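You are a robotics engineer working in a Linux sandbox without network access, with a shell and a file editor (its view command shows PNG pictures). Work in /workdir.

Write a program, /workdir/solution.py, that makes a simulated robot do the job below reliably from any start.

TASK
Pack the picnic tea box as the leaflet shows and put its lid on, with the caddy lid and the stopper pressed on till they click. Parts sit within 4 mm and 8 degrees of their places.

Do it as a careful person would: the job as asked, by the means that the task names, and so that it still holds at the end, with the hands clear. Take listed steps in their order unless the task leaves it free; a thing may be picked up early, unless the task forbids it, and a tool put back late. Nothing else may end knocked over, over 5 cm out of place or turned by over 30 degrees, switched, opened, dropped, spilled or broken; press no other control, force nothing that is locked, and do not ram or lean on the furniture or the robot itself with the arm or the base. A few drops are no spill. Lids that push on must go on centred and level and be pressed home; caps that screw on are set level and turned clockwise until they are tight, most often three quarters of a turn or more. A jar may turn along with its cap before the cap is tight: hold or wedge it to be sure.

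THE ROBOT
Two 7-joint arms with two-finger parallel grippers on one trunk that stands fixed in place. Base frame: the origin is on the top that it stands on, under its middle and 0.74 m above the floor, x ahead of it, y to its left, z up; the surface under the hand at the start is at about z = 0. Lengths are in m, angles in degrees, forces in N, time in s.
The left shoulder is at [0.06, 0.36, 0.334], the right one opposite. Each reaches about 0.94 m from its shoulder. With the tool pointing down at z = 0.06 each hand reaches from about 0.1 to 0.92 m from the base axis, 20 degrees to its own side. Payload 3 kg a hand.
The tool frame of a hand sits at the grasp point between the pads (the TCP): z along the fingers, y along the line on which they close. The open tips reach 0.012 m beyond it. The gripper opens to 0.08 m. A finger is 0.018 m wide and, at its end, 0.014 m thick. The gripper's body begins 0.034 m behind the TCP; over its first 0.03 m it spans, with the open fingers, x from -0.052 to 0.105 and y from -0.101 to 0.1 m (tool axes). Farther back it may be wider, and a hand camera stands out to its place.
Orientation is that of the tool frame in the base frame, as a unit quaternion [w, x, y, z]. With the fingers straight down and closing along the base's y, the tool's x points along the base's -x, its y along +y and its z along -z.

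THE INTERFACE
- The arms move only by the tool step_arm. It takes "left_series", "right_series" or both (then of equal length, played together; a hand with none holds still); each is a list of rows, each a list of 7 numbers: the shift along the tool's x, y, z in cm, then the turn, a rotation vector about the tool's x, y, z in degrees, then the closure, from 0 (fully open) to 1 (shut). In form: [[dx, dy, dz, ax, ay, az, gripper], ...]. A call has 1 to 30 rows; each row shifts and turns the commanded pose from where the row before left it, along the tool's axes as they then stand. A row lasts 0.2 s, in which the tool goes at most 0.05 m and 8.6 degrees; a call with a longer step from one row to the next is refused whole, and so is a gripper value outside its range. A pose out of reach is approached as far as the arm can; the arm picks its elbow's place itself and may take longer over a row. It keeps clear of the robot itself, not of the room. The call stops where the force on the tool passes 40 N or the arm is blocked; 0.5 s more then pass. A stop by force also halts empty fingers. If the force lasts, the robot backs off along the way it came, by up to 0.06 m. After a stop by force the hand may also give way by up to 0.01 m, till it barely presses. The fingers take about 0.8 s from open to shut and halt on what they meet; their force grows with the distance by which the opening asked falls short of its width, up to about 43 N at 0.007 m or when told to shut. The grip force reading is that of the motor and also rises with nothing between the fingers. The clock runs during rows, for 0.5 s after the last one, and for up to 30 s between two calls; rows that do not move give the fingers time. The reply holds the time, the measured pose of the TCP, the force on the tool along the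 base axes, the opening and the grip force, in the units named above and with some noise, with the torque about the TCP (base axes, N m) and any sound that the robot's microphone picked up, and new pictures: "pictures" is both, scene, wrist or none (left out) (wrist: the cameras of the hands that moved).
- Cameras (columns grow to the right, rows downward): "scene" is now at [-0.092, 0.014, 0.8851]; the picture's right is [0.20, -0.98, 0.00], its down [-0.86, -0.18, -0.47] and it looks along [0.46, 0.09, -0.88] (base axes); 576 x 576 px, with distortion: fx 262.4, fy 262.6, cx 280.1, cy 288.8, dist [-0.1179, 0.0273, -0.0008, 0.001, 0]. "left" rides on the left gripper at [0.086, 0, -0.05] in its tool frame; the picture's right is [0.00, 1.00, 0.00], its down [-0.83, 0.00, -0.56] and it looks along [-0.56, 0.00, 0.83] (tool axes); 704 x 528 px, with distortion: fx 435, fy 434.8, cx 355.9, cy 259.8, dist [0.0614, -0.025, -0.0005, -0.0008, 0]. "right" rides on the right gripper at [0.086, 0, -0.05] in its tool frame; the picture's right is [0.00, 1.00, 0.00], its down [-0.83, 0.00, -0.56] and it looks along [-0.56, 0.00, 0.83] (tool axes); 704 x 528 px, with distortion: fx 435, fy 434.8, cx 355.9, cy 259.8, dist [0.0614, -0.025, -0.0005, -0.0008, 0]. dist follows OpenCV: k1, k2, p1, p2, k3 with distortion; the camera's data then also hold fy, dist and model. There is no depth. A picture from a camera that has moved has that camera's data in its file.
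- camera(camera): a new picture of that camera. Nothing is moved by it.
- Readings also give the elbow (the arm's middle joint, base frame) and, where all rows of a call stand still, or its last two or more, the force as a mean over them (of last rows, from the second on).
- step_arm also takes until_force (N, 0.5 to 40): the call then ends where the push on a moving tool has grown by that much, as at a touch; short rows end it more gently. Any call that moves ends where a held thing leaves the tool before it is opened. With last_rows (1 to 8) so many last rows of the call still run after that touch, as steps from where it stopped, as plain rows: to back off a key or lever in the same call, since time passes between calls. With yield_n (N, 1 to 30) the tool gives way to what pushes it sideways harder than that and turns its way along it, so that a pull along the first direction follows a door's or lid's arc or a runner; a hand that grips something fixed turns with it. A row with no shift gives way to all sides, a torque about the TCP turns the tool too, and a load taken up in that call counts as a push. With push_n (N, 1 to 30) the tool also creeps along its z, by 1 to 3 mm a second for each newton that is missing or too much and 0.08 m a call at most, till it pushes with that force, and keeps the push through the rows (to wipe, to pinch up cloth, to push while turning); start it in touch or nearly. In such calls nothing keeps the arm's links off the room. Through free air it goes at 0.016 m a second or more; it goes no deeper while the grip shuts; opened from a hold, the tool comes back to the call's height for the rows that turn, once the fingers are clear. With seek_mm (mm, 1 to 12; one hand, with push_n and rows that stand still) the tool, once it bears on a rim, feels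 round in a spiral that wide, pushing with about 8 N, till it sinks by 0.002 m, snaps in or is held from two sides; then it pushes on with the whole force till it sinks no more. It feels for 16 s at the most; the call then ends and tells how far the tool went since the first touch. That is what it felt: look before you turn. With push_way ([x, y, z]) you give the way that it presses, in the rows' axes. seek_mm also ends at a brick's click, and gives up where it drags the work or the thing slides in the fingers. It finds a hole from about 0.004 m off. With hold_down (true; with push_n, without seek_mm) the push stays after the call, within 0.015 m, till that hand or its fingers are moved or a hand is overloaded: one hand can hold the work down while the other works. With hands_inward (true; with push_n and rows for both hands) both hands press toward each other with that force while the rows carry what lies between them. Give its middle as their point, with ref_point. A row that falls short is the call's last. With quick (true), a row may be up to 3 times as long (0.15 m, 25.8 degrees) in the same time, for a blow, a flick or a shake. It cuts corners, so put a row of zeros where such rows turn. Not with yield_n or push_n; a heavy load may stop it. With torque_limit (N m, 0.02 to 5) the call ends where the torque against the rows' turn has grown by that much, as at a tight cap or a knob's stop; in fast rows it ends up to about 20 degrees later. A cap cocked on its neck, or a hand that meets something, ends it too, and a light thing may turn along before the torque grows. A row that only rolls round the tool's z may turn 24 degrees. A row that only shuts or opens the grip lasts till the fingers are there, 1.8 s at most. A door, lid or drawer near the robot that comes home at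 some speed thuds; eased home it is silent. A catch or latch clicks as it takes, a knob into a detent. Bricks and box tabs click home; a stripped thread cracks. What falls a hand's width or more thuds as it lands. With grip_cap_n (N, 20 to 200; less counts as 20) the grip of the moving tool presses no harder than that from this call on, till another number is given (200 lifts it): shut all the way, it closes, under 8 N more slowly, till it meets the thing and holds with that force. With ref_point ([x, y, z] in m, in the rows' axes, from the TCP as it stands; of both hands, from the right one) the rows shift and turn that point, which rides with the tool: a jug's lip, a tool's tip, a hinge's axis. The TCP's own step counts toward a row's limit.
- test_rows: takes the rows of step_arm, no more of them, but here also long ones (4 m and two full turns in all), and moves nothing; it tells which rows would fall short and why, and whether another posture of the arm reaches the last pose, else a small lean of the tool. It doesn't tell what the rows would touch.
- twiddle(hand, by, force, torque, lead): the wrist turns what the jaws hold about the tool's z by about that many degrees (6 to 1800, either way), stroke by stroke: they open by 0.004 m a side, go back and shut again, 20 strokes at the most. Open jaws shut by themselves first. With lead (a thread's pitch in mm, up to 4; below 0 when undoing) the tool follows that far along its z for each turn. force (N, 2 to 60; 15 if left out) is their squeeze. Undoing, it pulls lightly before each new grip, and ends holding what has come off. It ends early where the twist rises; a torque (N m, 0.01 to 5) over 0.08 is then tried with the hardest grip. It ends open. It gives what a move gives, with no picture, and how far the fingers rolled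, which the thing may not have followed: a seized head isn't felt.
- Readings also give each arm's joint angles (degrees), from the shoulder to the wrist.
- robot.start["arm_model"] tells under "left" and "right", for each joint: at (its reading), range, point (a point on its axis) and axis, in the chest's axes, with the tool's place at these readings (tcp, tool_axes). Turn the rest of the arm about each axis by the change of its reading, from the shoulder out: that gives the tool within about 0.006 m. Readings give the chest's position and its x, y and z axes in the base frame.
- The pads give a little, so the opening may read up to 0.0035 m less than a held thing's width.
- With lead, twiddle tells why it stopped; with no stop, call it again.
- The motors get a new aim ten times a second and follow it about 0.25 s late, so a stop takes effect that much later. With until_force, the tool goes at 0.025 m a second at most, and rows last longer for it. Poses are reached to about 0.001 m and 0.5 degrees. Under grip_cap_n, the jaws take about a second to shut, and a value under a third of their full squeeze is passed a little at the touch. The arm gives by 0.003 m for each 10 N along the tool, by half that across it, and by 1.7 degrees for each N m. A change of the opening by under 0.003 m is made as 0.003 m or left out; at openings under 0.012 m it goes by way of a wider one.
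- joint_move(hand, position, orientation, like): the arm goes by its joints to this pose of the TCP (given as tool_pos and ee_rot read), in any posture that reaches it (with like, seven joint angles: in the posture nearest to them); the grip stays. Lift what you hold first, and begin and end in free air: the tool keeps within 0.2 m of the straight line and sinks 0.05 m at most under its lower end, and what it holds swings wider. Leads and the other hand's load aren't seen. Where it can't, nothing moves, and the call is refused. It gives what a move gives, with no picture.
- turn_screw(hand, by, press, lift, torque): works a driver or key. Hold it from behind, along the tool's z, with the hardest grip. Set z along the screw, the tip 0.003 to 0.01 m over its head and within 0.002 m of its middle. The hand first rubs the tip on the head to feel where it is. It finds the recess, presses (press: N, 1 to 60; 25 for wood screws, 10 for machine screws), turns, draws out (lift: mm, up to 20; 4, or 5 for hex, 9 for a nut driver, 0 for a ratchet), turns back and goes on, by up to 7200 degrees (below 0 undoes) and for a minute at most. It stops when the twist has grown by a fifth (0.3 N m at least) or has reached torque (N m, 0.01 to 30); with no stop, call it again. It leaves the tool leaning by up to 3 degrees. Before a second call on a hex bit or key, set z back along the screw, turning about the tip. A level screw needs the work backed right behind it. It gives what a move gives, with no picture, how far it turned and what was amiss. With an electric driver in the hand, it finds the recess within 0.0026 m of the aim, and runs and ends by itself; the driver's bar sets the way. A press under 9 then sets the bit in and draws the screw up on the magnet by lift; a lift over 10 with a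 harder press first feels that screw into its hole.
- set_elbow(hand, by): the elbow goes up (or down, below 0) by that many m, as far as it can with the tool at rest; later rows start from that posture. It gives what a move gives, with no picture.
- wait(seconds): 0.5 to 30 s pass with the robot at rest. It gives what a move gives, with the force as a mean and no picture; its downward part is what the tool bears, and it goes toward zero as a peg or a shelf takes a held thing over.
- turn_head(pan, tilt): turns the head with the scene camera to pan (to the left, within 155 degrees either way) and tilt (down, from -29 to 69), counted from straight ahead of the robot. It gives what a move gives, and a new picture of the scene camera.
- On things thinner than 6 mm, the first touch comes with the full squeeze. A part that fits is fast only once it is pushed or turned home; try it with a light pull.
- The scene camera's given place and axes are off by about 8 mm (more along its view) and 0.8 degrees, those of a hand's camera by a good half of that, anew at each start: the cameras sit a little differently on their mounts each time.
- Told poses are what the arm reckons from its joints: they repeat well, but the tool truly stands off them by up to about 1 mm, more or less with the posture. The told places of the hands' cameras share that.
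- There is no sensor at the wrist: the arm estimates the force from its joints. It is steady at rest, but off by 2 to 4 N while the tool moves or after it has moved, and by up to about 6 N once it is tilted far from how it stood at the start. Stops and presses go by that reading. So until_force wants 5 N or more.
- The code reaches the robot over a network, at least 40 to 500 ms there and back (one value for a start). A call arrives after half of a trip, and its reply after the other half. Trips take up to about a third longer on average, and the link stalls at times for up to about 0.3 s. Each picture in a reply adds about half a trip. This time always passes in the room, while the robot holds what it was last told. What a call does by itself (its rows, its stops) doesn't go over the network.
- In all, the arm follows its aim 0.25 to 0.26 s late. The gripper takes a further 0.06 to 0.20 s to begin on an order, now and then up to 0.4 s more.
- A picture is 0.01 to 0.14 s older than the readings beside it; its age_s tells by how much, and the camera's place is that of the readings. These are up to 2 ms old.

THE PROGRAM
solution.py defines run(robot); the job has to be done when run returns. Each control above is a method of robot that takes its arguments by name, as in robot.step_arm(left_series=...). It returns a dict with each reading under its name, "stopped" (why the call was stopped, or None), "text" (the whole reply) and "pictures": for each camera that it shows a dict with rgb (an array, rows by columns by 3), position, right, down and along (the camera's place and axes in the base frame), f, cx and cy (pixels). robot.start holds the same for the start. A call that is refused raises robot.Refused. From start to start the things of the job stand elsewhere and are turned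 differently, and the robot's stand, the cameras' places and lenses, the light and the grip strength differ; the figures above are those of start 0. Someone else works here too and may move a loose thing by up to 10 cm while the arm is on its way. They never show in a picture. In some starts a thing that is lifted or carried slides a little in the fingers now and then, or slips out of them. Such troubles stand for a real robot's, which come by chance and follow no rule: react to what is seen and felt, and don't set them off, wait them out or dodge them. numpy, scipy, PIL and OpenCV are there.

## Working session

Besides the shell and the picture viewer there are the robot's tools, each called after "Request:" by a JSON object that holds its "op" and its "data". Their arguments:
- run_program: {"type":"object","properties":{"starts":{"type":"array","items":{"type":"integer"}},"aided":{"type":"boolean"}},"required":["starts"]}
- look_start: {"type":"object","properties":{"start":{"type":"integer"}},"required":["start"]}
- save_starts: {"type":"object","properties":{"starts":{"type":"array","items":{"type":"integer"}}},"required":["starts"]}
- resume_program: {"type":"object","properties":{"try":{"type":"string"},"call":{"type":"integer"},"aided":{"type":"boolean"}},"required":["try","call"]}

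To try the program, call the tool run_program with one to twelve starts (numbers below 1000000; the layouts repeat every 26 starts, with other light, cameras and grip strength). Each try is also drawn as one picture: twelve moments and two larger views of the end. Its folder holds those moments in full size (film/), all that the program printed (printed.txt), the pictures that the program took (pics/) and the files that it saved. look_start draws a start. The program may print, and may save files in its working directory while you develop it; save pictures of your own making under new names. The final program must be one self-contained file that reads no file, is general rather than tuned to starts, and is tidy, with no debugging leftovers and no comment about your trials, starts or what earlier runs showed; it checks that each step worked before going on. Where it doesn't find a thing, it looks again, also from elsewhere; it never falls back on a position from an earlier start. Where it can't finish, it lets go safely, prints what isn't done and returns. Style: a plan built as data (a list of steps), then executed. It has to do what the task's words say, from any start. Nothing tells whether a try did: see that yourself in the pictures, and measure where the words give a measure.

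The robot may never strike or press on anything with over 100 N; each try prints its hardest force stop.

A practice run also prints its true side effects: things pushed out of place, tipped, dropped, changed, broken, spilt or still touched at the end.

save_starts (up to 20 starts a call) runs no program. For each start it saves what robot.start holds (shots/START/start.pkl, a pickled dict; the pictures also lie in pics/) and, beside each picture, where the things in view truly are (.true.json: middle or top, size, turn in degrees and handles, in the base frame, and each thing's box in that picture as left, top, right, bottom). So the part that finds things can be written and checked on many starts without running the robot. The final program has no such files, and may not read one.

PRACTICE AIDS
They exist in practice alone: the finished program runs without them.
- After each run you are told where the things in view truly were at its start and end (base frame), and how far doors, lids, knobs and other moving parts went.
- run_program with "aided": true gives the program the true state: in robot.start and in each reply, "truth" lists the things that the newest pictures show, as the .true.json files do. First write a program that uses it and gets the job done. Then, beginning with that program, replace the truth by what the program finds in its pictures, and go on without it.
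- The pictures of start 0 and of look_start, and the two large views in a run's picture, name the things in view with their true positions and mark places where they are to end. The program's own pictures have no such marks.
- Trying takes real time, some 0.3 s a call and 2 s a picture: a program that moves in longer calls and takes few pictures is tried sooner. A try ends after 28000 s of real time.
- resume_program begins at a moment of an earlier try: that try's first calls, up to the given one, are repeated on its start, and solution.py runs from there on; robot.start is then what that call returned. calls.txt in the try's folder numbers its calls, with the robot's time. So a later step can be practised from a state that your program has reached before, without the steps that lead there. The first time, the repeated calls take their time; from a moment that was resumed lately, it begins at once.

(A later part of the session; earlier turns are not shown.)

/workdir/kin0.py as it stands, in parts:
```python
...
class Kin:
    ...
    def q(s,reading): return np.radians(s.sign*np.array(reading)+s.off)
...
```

View /workdir/tmp/a.png

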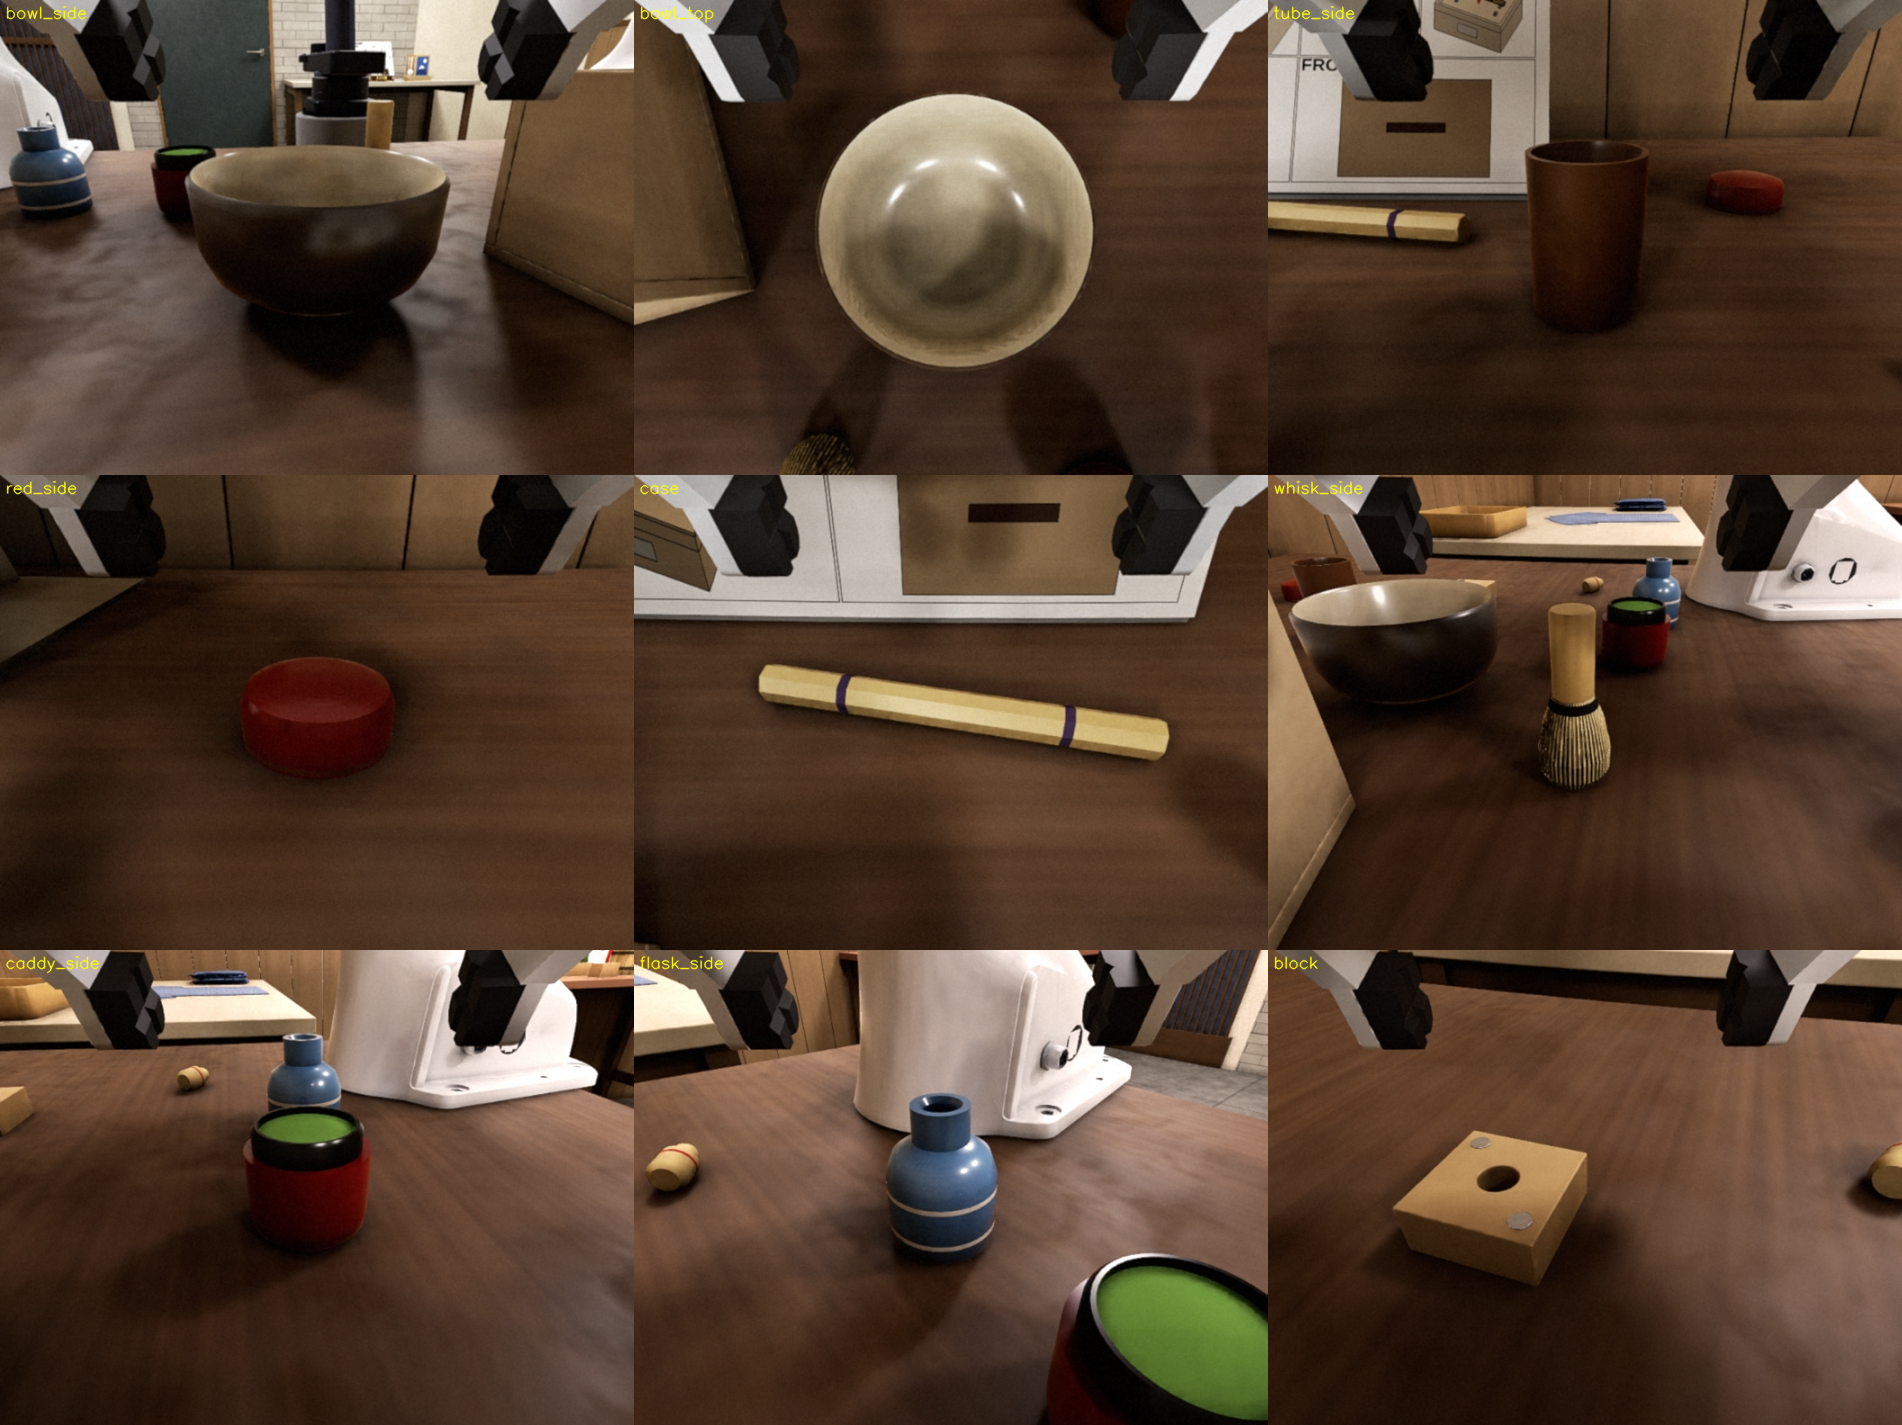

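View /workdir/tmp/b.png

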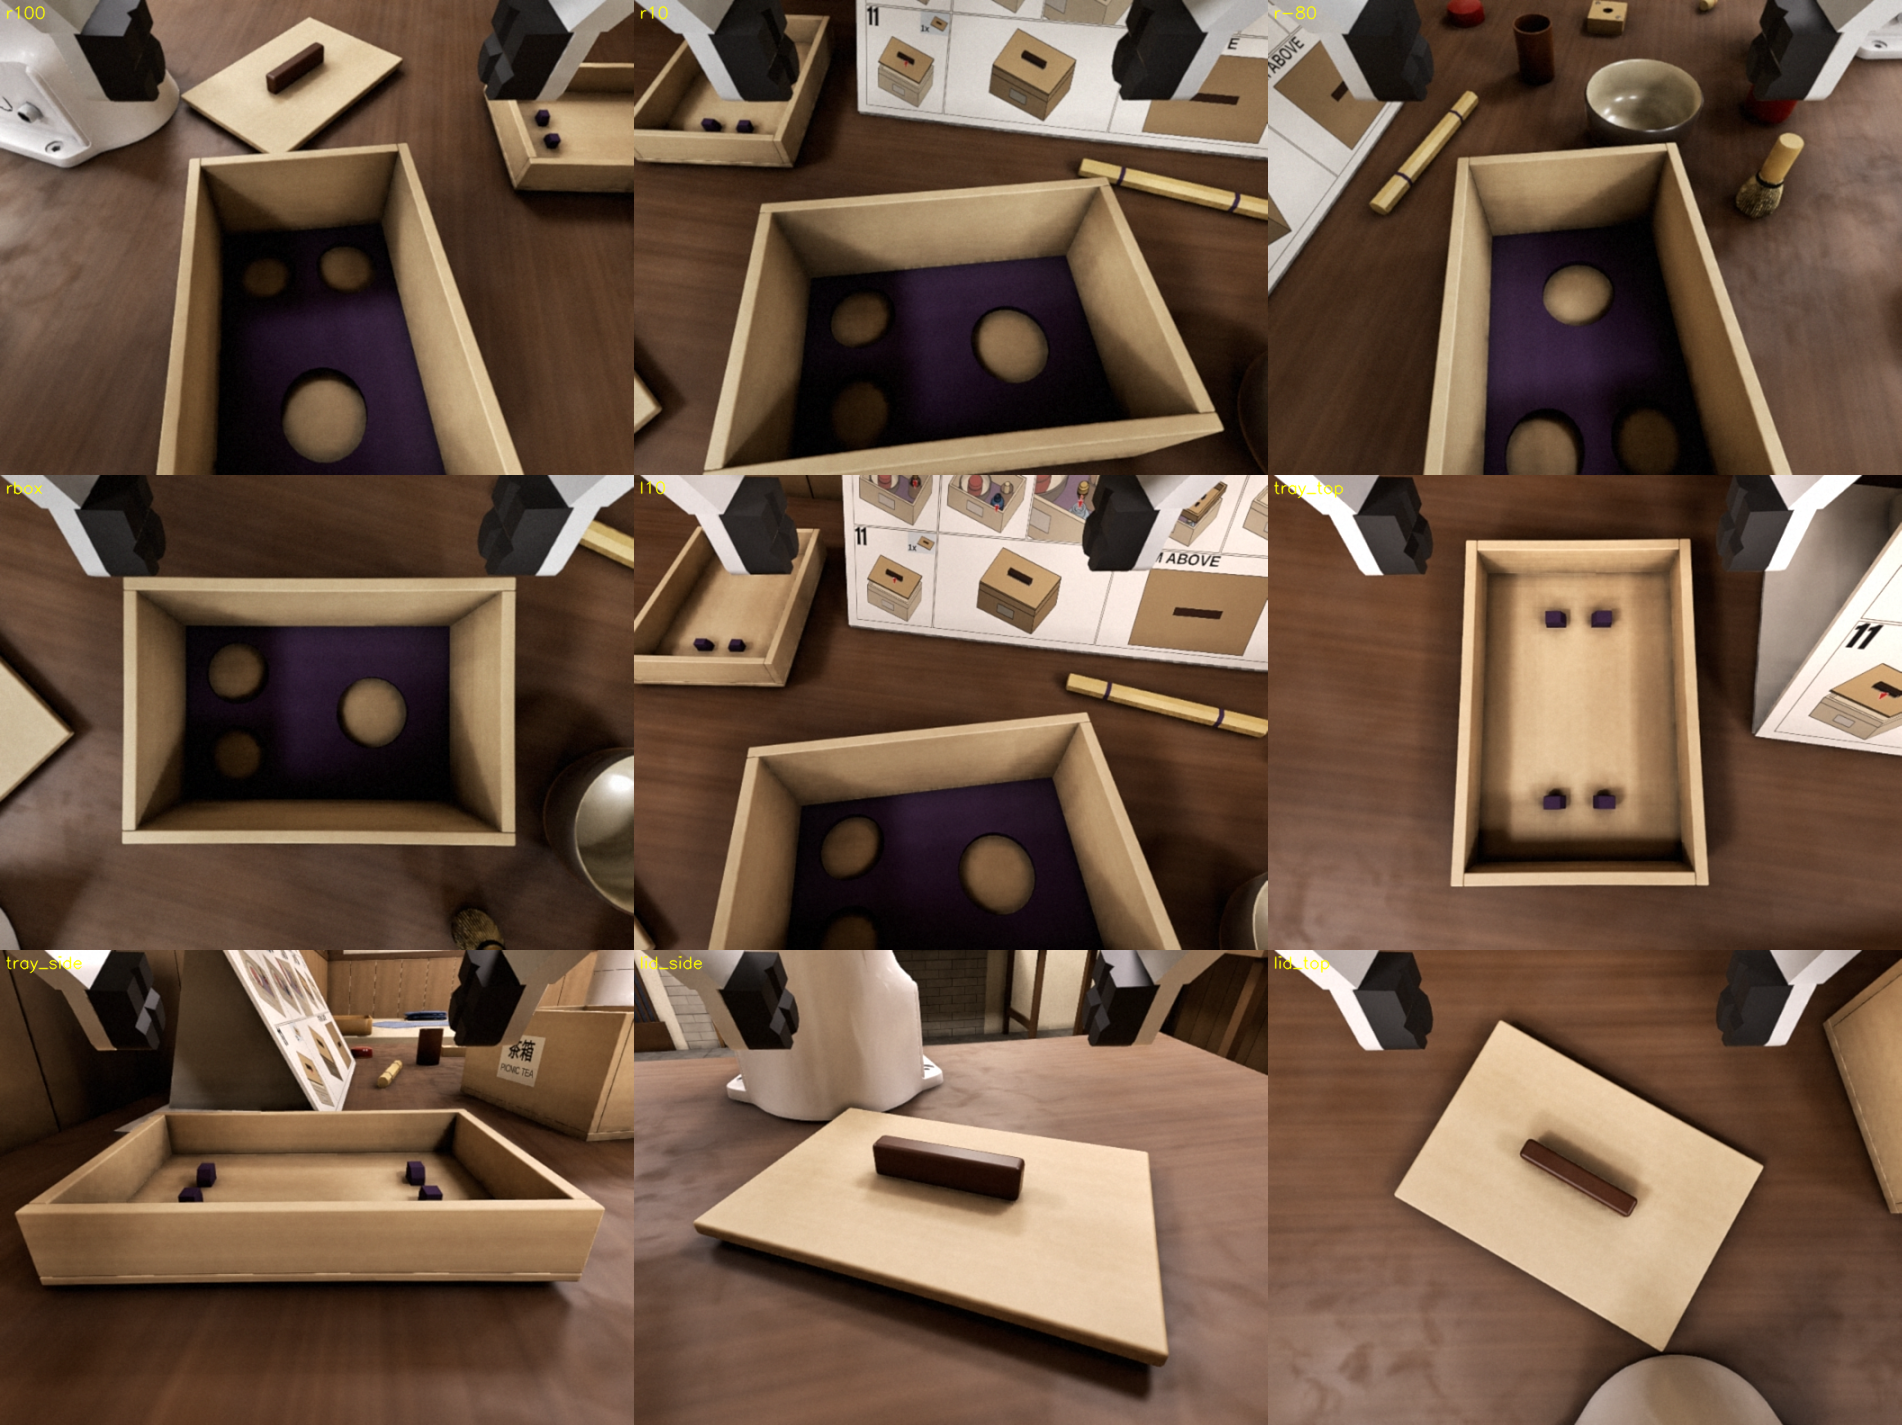

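```bash
cd /workdir; mkdir -p src; cat > meas.py <<'EOF'
import numpy as np,cv2,pickle
from scipy.spatial.transform import Rotation as Rot
from scipy.optimize import least_squares
from scipy.ndimage import map_coordinates,gaussian_filter1d
np.set_printoptions(precision=4,suppress=True,linewidth=200)
class V:
    def __init__(s,p,m=np.zeros(6)):
        s.p=p; s.rgb=p['rgb']; R=np.stack([p['right'],p['down'],p['along']],1); u,_,vt=np.linalg.svd(R); s.R0=u@vt; s.C0=np.array(p['position']); s.set(m)
        s.K=np.array([[p['f'],0,p['cx']],[0,p['fy'],p['cy']],[0,0,1]]); s.d=np.array(p['dist'])
    def set(s,m): s.C=s.C0+s.R0@m[:3]; s.R=s.R0@Rot.from_rotvec(m[3:]).as_matrix()
    def proj(s,X):
        Y=(np.asarray(X,float)-s.C)@s.R
        return cv2.projectPoints(Y.reshape(-1,3),np.zeros(3),np.zeros(3),s.K,s.d)[0].reshape(Y.shape[:-1]+(2,))
    def rect(s,o,ex,ey,xr,yr,res):
        a,b=np.meshgrid(np.arange(*xr,res),np.arange(*yr,res)[::-1]); uv=s.proj(np.array(o)+a[...,None]*ex+b[...,None]*ey).astype(np.float32)
        return cv2.remap(s.rgb,uv[...,0],uv[...,1],cv2.INTER_CUBIC)
def load(t,m=np.zeros(6),run='007_start0'): return V(list(pickle.load(open(f'runs/{run}/pic_{t}.pkl','rb'))['pictures'].values())[0],m)
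def Rz(a): return Rot.from_euler('z',a).as_matrix()
def rim(b,hx=0.1025,hy=0.07,z=0.092):
    P,T,O=[],[],[]
    for sg in (1,-1):
        for t in np.linspace(-.92,.92,40): P.append([t*hx,sg*hy,z]);T.append([1,0,0]);O.append([0,sg,0])
        for t in np.linspace(-.85,.85,28): P.append([sg*hx,t*hy,z]);T.append([0,1,0]);O.append([sg,0,0])
    R=Rz(b[2]); return np.array(P)@R.T+[b[0],b[1],0],np.array(T)@R.T,np.array(O)@R.T
if __name__=='__main__':
  out={}
  for hand,tags in (('r',['r100','r10','r-80','r-150','rbox']),('l',['l100','l10','l-80'])):
    vs=[load(t) for t in tags]; x=np.r_[0.32,0.133,np.radians(106),np.zeros(6)]
    for rng in (30,15,6,3):
        obs=[]
        for v in vs:
            v.set(x[3:9]); P,T,O=rim(x[:3]); uv=v.proj(P); t=v.proj(P+1e-3*T)-uv; n=np.stack([t[:,1],-t[:,0]],1); n/=np.linalg.norm(n,axis=1)[:,None]
            n*=np.sign(((v.proj(P+1e-3*O)-uv)*n).sum(1))[:,None]
            ok=(((v.C-P)*O).sum(1)<0.002)&(uv>8).all(1)&(uv<[696,520]).all(1)&~((uv[:,1]>405)&(abs(uv[:,0]-352)>150))
            s=np.arange(-rng,rng+.1,.25); q=uv[:,None]+s[:,None]*n[:,None]
            g=-gaussian_filter1d(map_coordinates(v.rgb[...,1].astype(float),[q[...,1],q[...,0]],order=3,mode='nearest'),4,order=1,axis=1)*4
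            k=g.argmax(1); ok&=g.max(1)>10
            obs.append((np.where(ok)[0],uv+s[k][:,None]*n,n))
        def f(x):
            r=[]
            for v,(i,e,n) in zip(vs,obs):
                v.set(x[3:9]); P,_,_=rim(x[:3]); r.append(((v.proj(P[i])-e[i])*n[i]).sum(1))
            return np.concatenate(r)
        x=least_squares(f,x,loss='cauchy',f_scale=max(.5,rng/8),x_scale=1e-3).x
    r=f(x); print(hand,x[:2],np.degrees(x[2]),x[3:6]*1000,np.degrees(x[6:]),np.median(abs(r)),len(r)); out[hand]=x
    k=0
    for i,e,n in obs:
        print([round(float(np.median(r[k:k+len(i)][(i>=a)&(i<b)])),2) if ((i>=a)&(i<b)).any() else None for a,b in ((0,40),(40,68),(68,108),(108,136))]); k+=len(i)
  pickle.dump(out,open('d7/cal.pkl','wb'))
EOF
python3 meas.py
```

```text
r [0.3205 0.1333] 105.98869288551539 [ 1.5029 -1.7655 -0.3525] [0.1336 0.2048 0.0418] 0.2291266087212677 509
[0.01, -0.01, 0.26, None]
[None, -0.25, 0.21, -0.48]
[-0.01, None, 0.26, 0.24]
[0.22, 0.01, None, -0.0]
[0.58, -0.05, -0.53, -0.15]
l [0.3197 0.1361] 100.93309095881581 [ 6.5964 -5.9217 -9.552 ] [ 0.0433 -2.6388  4.7911] 0.2257989448763327 288
[0.25, 0.02, -0.01, None]
[None, -0.27, 0.23, 0.01]
[-0.0, None, 0.01, -0.26]
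```

```bash
cd /workdir; sed -i 's/            return np.concatenate(r)/            return np.concatenate(r+[[(x[2]-np.radians(106))*3000]])/' meas.py; python3 meas.py | grep -v '^\['; cat > meas2.py <<'EOF'
from meas import *
cal=pickle.load(open('d7/cal.pkl','rb')); MR,ML=cal['r'][3:9],cal['l'][3:9]
def grid(im,xr,yr,res,step=0.005,gamma=0.7,lab=0.01):
    im=(255*(im/255.)**gamma).astype(np.uint8)[...,::-1].copy(); ov=im.copy()
    for x in np.arange(np.ceil(xr[0]/step),xr[1]/step)*step:
        c=int(round((x-xr[0])/res)); cv2.line(ov,(c,0),(c,im.shape[0]),(255,255,0),1)
        if abs(x/lab-round(x/lab))<1e-3: cv2.putText(im,f'{x*1000:.0f}',(c-8,12),0,0.38,(0,255,255),1);cv2.putText(ov,f'{x*1000:.0f}',(c-8,12),0,0.38,(0,255,255),1)
    for y in np.arange(np.ceil(yr[0]/step),yr[1]/step)*step:
        r=im.shape[0]-1-int(round((y-yr[0])/res)); cv2.line(ov,(0,r),(im.shape[1],r),(255,255,0),1)
        if abs(y/lab-round(y/lab))<1e-3: cv2.putText(im,f'{y*1000:.0f}',(0,r+4),0,0.38,(0,255,255),1);cv2.putText(ov,f'{y*1000:.0f}',(0,r+4),0,0.38,(0,255,255),1)
    return cv2.addWeighted(im,0.8,ov,0.2,0)
if __name__=='__main__':
    v=load('rbox',MR); b=cal['r']; R=Rz(b[2]); ims=[]
    for z in (0.092,0.012):
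        xr,yr=(-.11,.11),(-.075,.075)
        ims.append(grid(v.rect([b[0],b[1],z],R[:,0],R[:,1],xr,yr,0.00025),xr,yr,0.00025,gamma=0.5))
    v=load('r100',MR); ims.append(grid(v.rect([b[0],b[1],0.012],R[:,0],R[:,1],xr,yr,0.00025),xr,yr,0.00025,gamma=0.5))
    v=load('r10',MR); ims.append(grid(v.rect([b[0],b[1],0.012],R[:,0],R[:,1],xr,yr,0.00025),xr,yr,0.00025,gamma=0.5))
    cv2.imwrite('tmp/a.png',np.vstack([np.hstack(ims[:2]),np.hstack(ims[2:])]))
EOF
python3 meas2.py
```

```text
r [0.3205 0.1333] 105.99941562329256 [ 1.5315 -1.7753 -0.3677] [0.132  0.1983 0.0305] 0.22832066554614594 510
l [0.3196 0.1327] 105.99997614060285 [-2.0337 -6.2502 -9.7582] [0.0329 0.2193 0.6014] 0.01845887126639461 289
```

View /workdir/tmp/a.png

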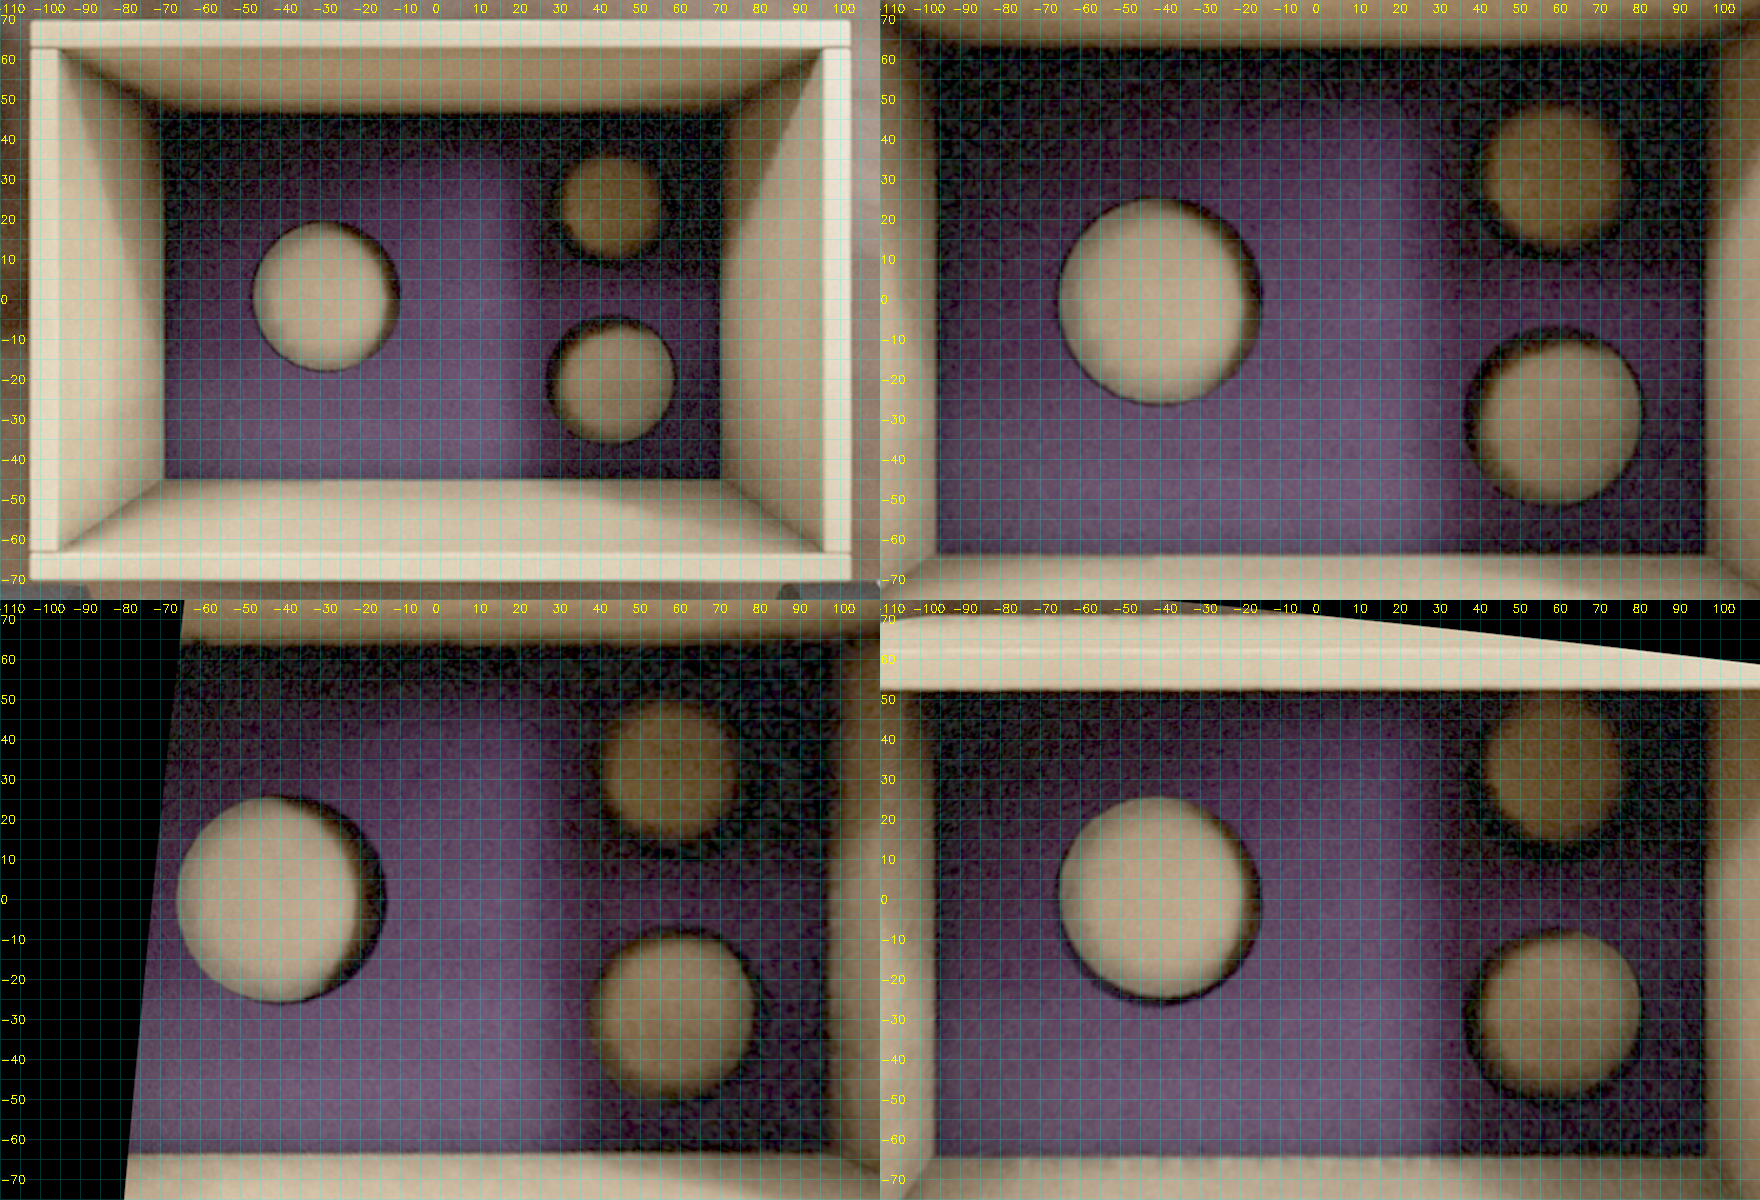

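```bash
cd /workdir; cat > meas3.py <<'EOF'
from meas2 import *
# recess circles: fit x,y,r,z to the liner's edge
views=[(load(t,MR),cal['r']) for t in ['r100','r10','r-80','r-150','rbox']]+[(load(t,ML),cal['l']) for t in ['l100','l10','l-80']]
ims=[]
for c in ((-.04,0),(.058,.03),(.058,-.03)):
    acc=[]
    for v,b in views:
        R=Rz(b[2]); xr,yr=(c[0]-.03,c[0]+.03),(c[1]-.03,c[1]+.03)
        im=v.rect([b[0],b[1],0.013],R[:,0],R[:,1],xr,yr,0.0001).astype(float)
        bl=cv2.GaussianBlur(im,(0,0),4); ok=(bl.sum(2)>1)&(bl[...,0]<(200 if c[0]<0 else 110))
        acc.append(np.where(ok[...,None],im,np.nan))
    im=np.nan_to_num(np.nanmean(acc,0)); im=np.clip(im*(2 if c[0]<0 else 3.5),0,255)
    ims.append(grid(im,xr,yr,0.0001,gamma=0.6)[:600,:600])
cv2.imwrite('tmp/a.png',np.hstack(ims))
ims=[]
for t,m,c in (('bowl_side',MR,(0.306,-0.082)),('tube_side',MR,(0.427,-0.174)),('red_side',MR,(0.546,-0.277)),('whisk_side',ML,(0.198,-0.02)),('caddy_side',ML,(0.179,-0.15)),('flask_side',ML,(0.166,-0.241))):
    v=load(t,m); d=np.r_[c,0]-v.C; print(t,d); d[2]=0; d/=np.linalg.norm(d); ex=np.cross(d,[0,0,1])
    w=0.056 if 'bowl' in t else 0.028
    xr,yr=(-w,w),(-0.02,0.08)
    ims.append(grid(v.rect([*c,0],ex,np.array([0,0,1.]),xr,yr,0.00016),xr,yr,0.00016,gamma=0.55))
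a=np.hstack(ims[:3]); b=np.hstack(ims[3:]); b=cv2.copyMakeBorder(b,0,0,0,a.shape[1]-b.shape[1],0)
cv2.imwrite('tmp/b.png',np.vstack([a,b]))
EOF
python3 meas3.py 2>&1 | grep -v -i warn
```

```text
bowl_side [-0.1548  0.028  -0.0948]
tube_side [ 0.1286 -0.0018 -0.083 ]
red_side [ 0.1047 -0.0018 -0.069 ]
whisk_side [ 0.0277 -0.1378 -0.1136]
caddy_side [-0.0203 -0.1293 -0.0933]
flask_side [-0.0791 -0.0991 -0.1063]
```

View /workdir/tmp/a.png

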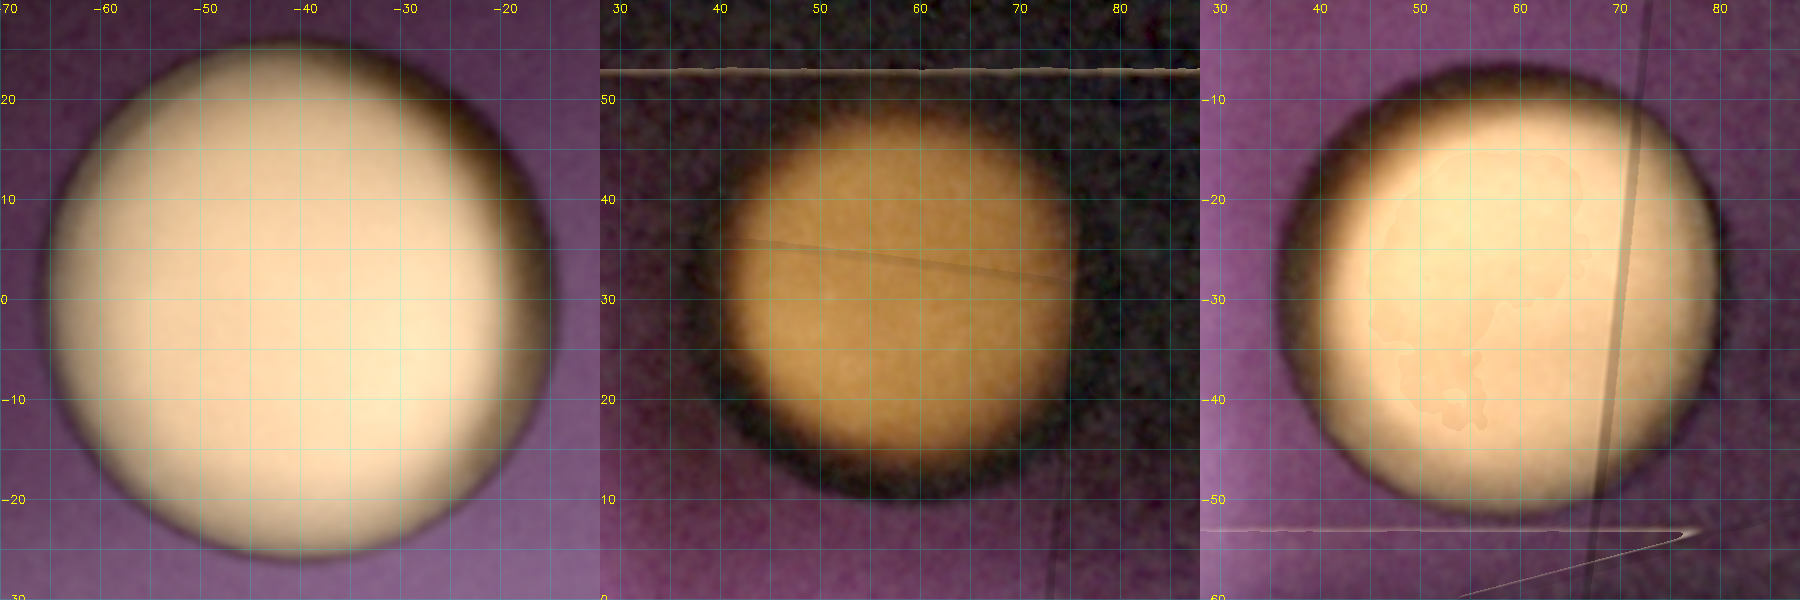

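View /workdir/tmp/b.png

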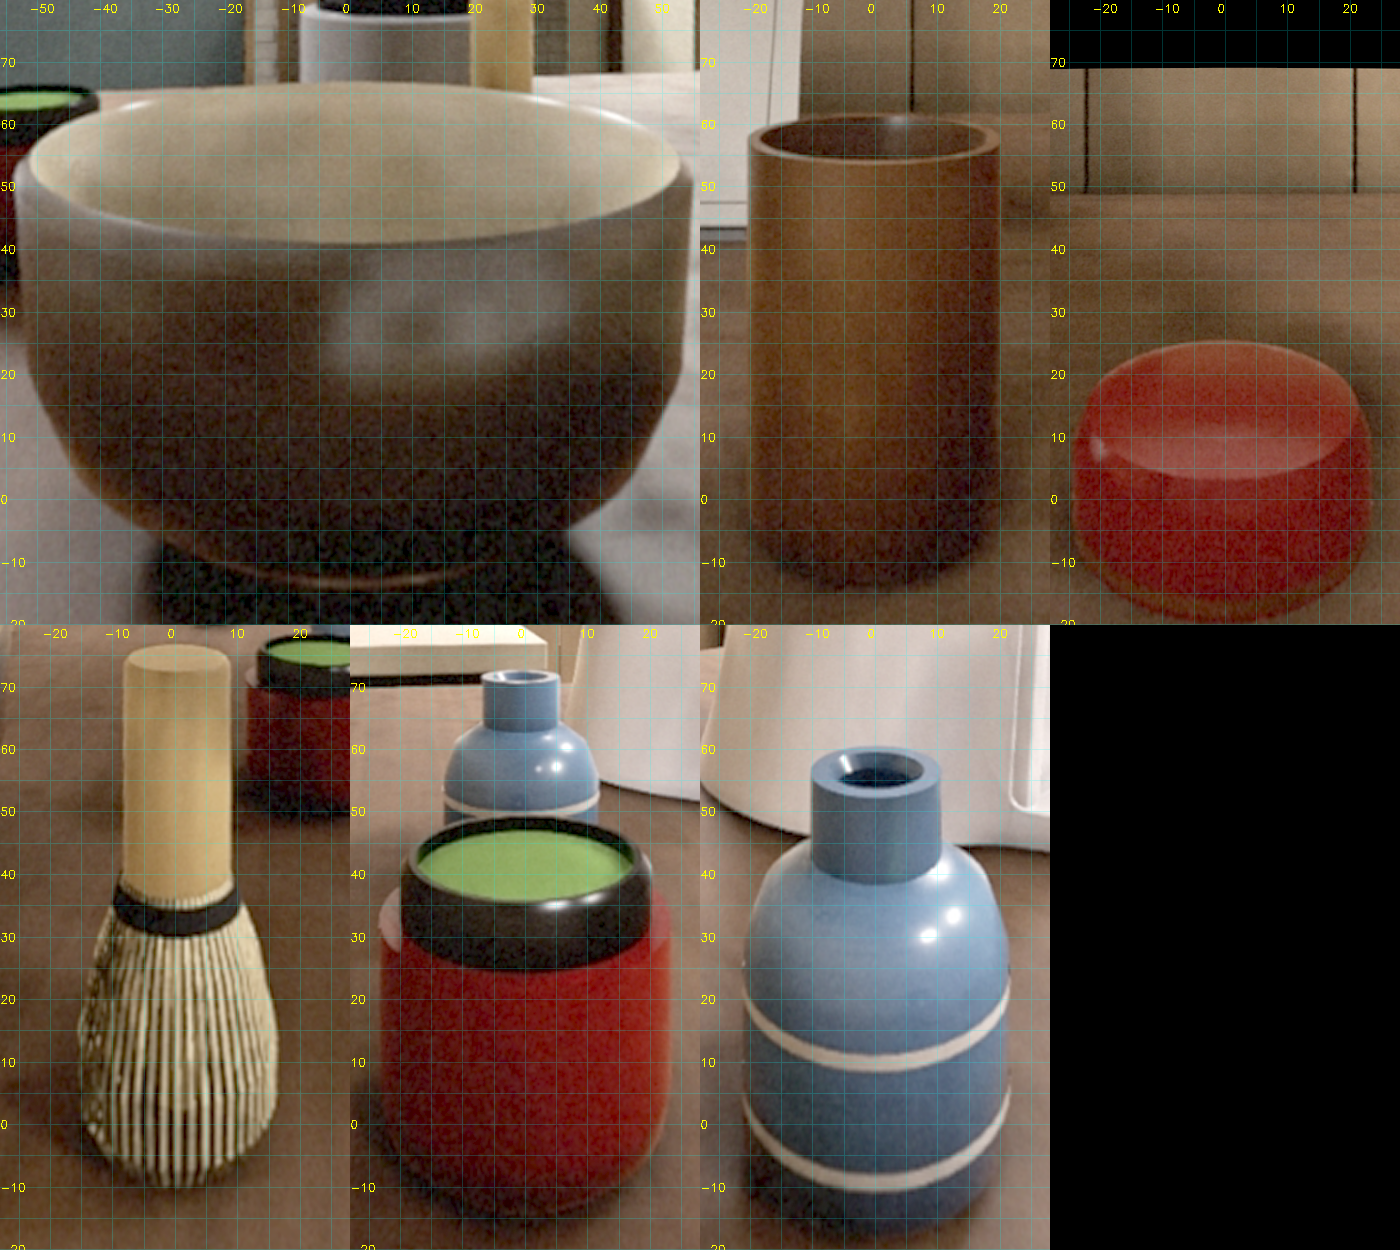

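```bash
cd /workdir; cat > meas4.py <<'EOF'
from meas2 import *
import json
def lp(f,m):
    p=json.load(open(f+'.json')); p['rgb']=cv2.imread(f+'.png')[...,::-1].copy(); return V(p,m)
if __name__=='__main__':
    P='runs/005_start0/pics/'
    X,Y,Z=np.eye(3)
    v=lp(P+'013_left',ML); xr,yr=(-.04,.04),(-.02,.045)
    a=grid(v.rect([0.3999,-0.0006+0.009,0.3501],-X,Z,xr,yr,0.000125),xr,yr,0.000125)
    v=lp(P+'004_left',ML); xr,yr=(-.06,.11),(-.02,.11)
    b=grid(v.rect([0.4002,-0.0804,0.3205],-X,Z,xr,yr,0.00025),xr,yr,0.00025)
    row1=np.hstack([a[:520],b[:520]])
    v=load('block',ML); xr,yr=(.30,.38),(-.345,-.28); 
    c=grid(v.rect([0,0,0.02],X,Y,xr,yr,0.000125),xr,yr,0.000125)
    v=lp('runs/004_start0/pics/037_right',MR)
    d=grid(v.rect([0,0,0.02],X,Y,xr,yr,0.000125),xr,yr,0.000125)
    row2=np.hstack([c[:520],d[:520]])
    ims=[]
    for v in (lp(P+'027_right',MR),lp(P+'034_right',MR),load('flask_side',ML)):
        ax=np.array([np.cos(np.radians(-152+90)),np.sin(np.radians(-152+90)),0]); xr,yr=(-.026,.026),(-.02,.02)
        ims.append(grid(v.rect([0.238,-0.358,0.0085],ax,np.cross(Z,ax),xr,yr,0.00012),xr,yr,0.00012))
    row3=np.hstack(ims)
    W=max(r.shape[1] for r in (row1,row2,row3))
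    cv2.imwrite('tmp/a.png',np.vstack([cv2.copyMakeBorder(r,0,0,0,W-r.shape[1],0) for r in (row1,row2,row3)]))
EOF
python3 meas4.py
```

```text
(no output)
```

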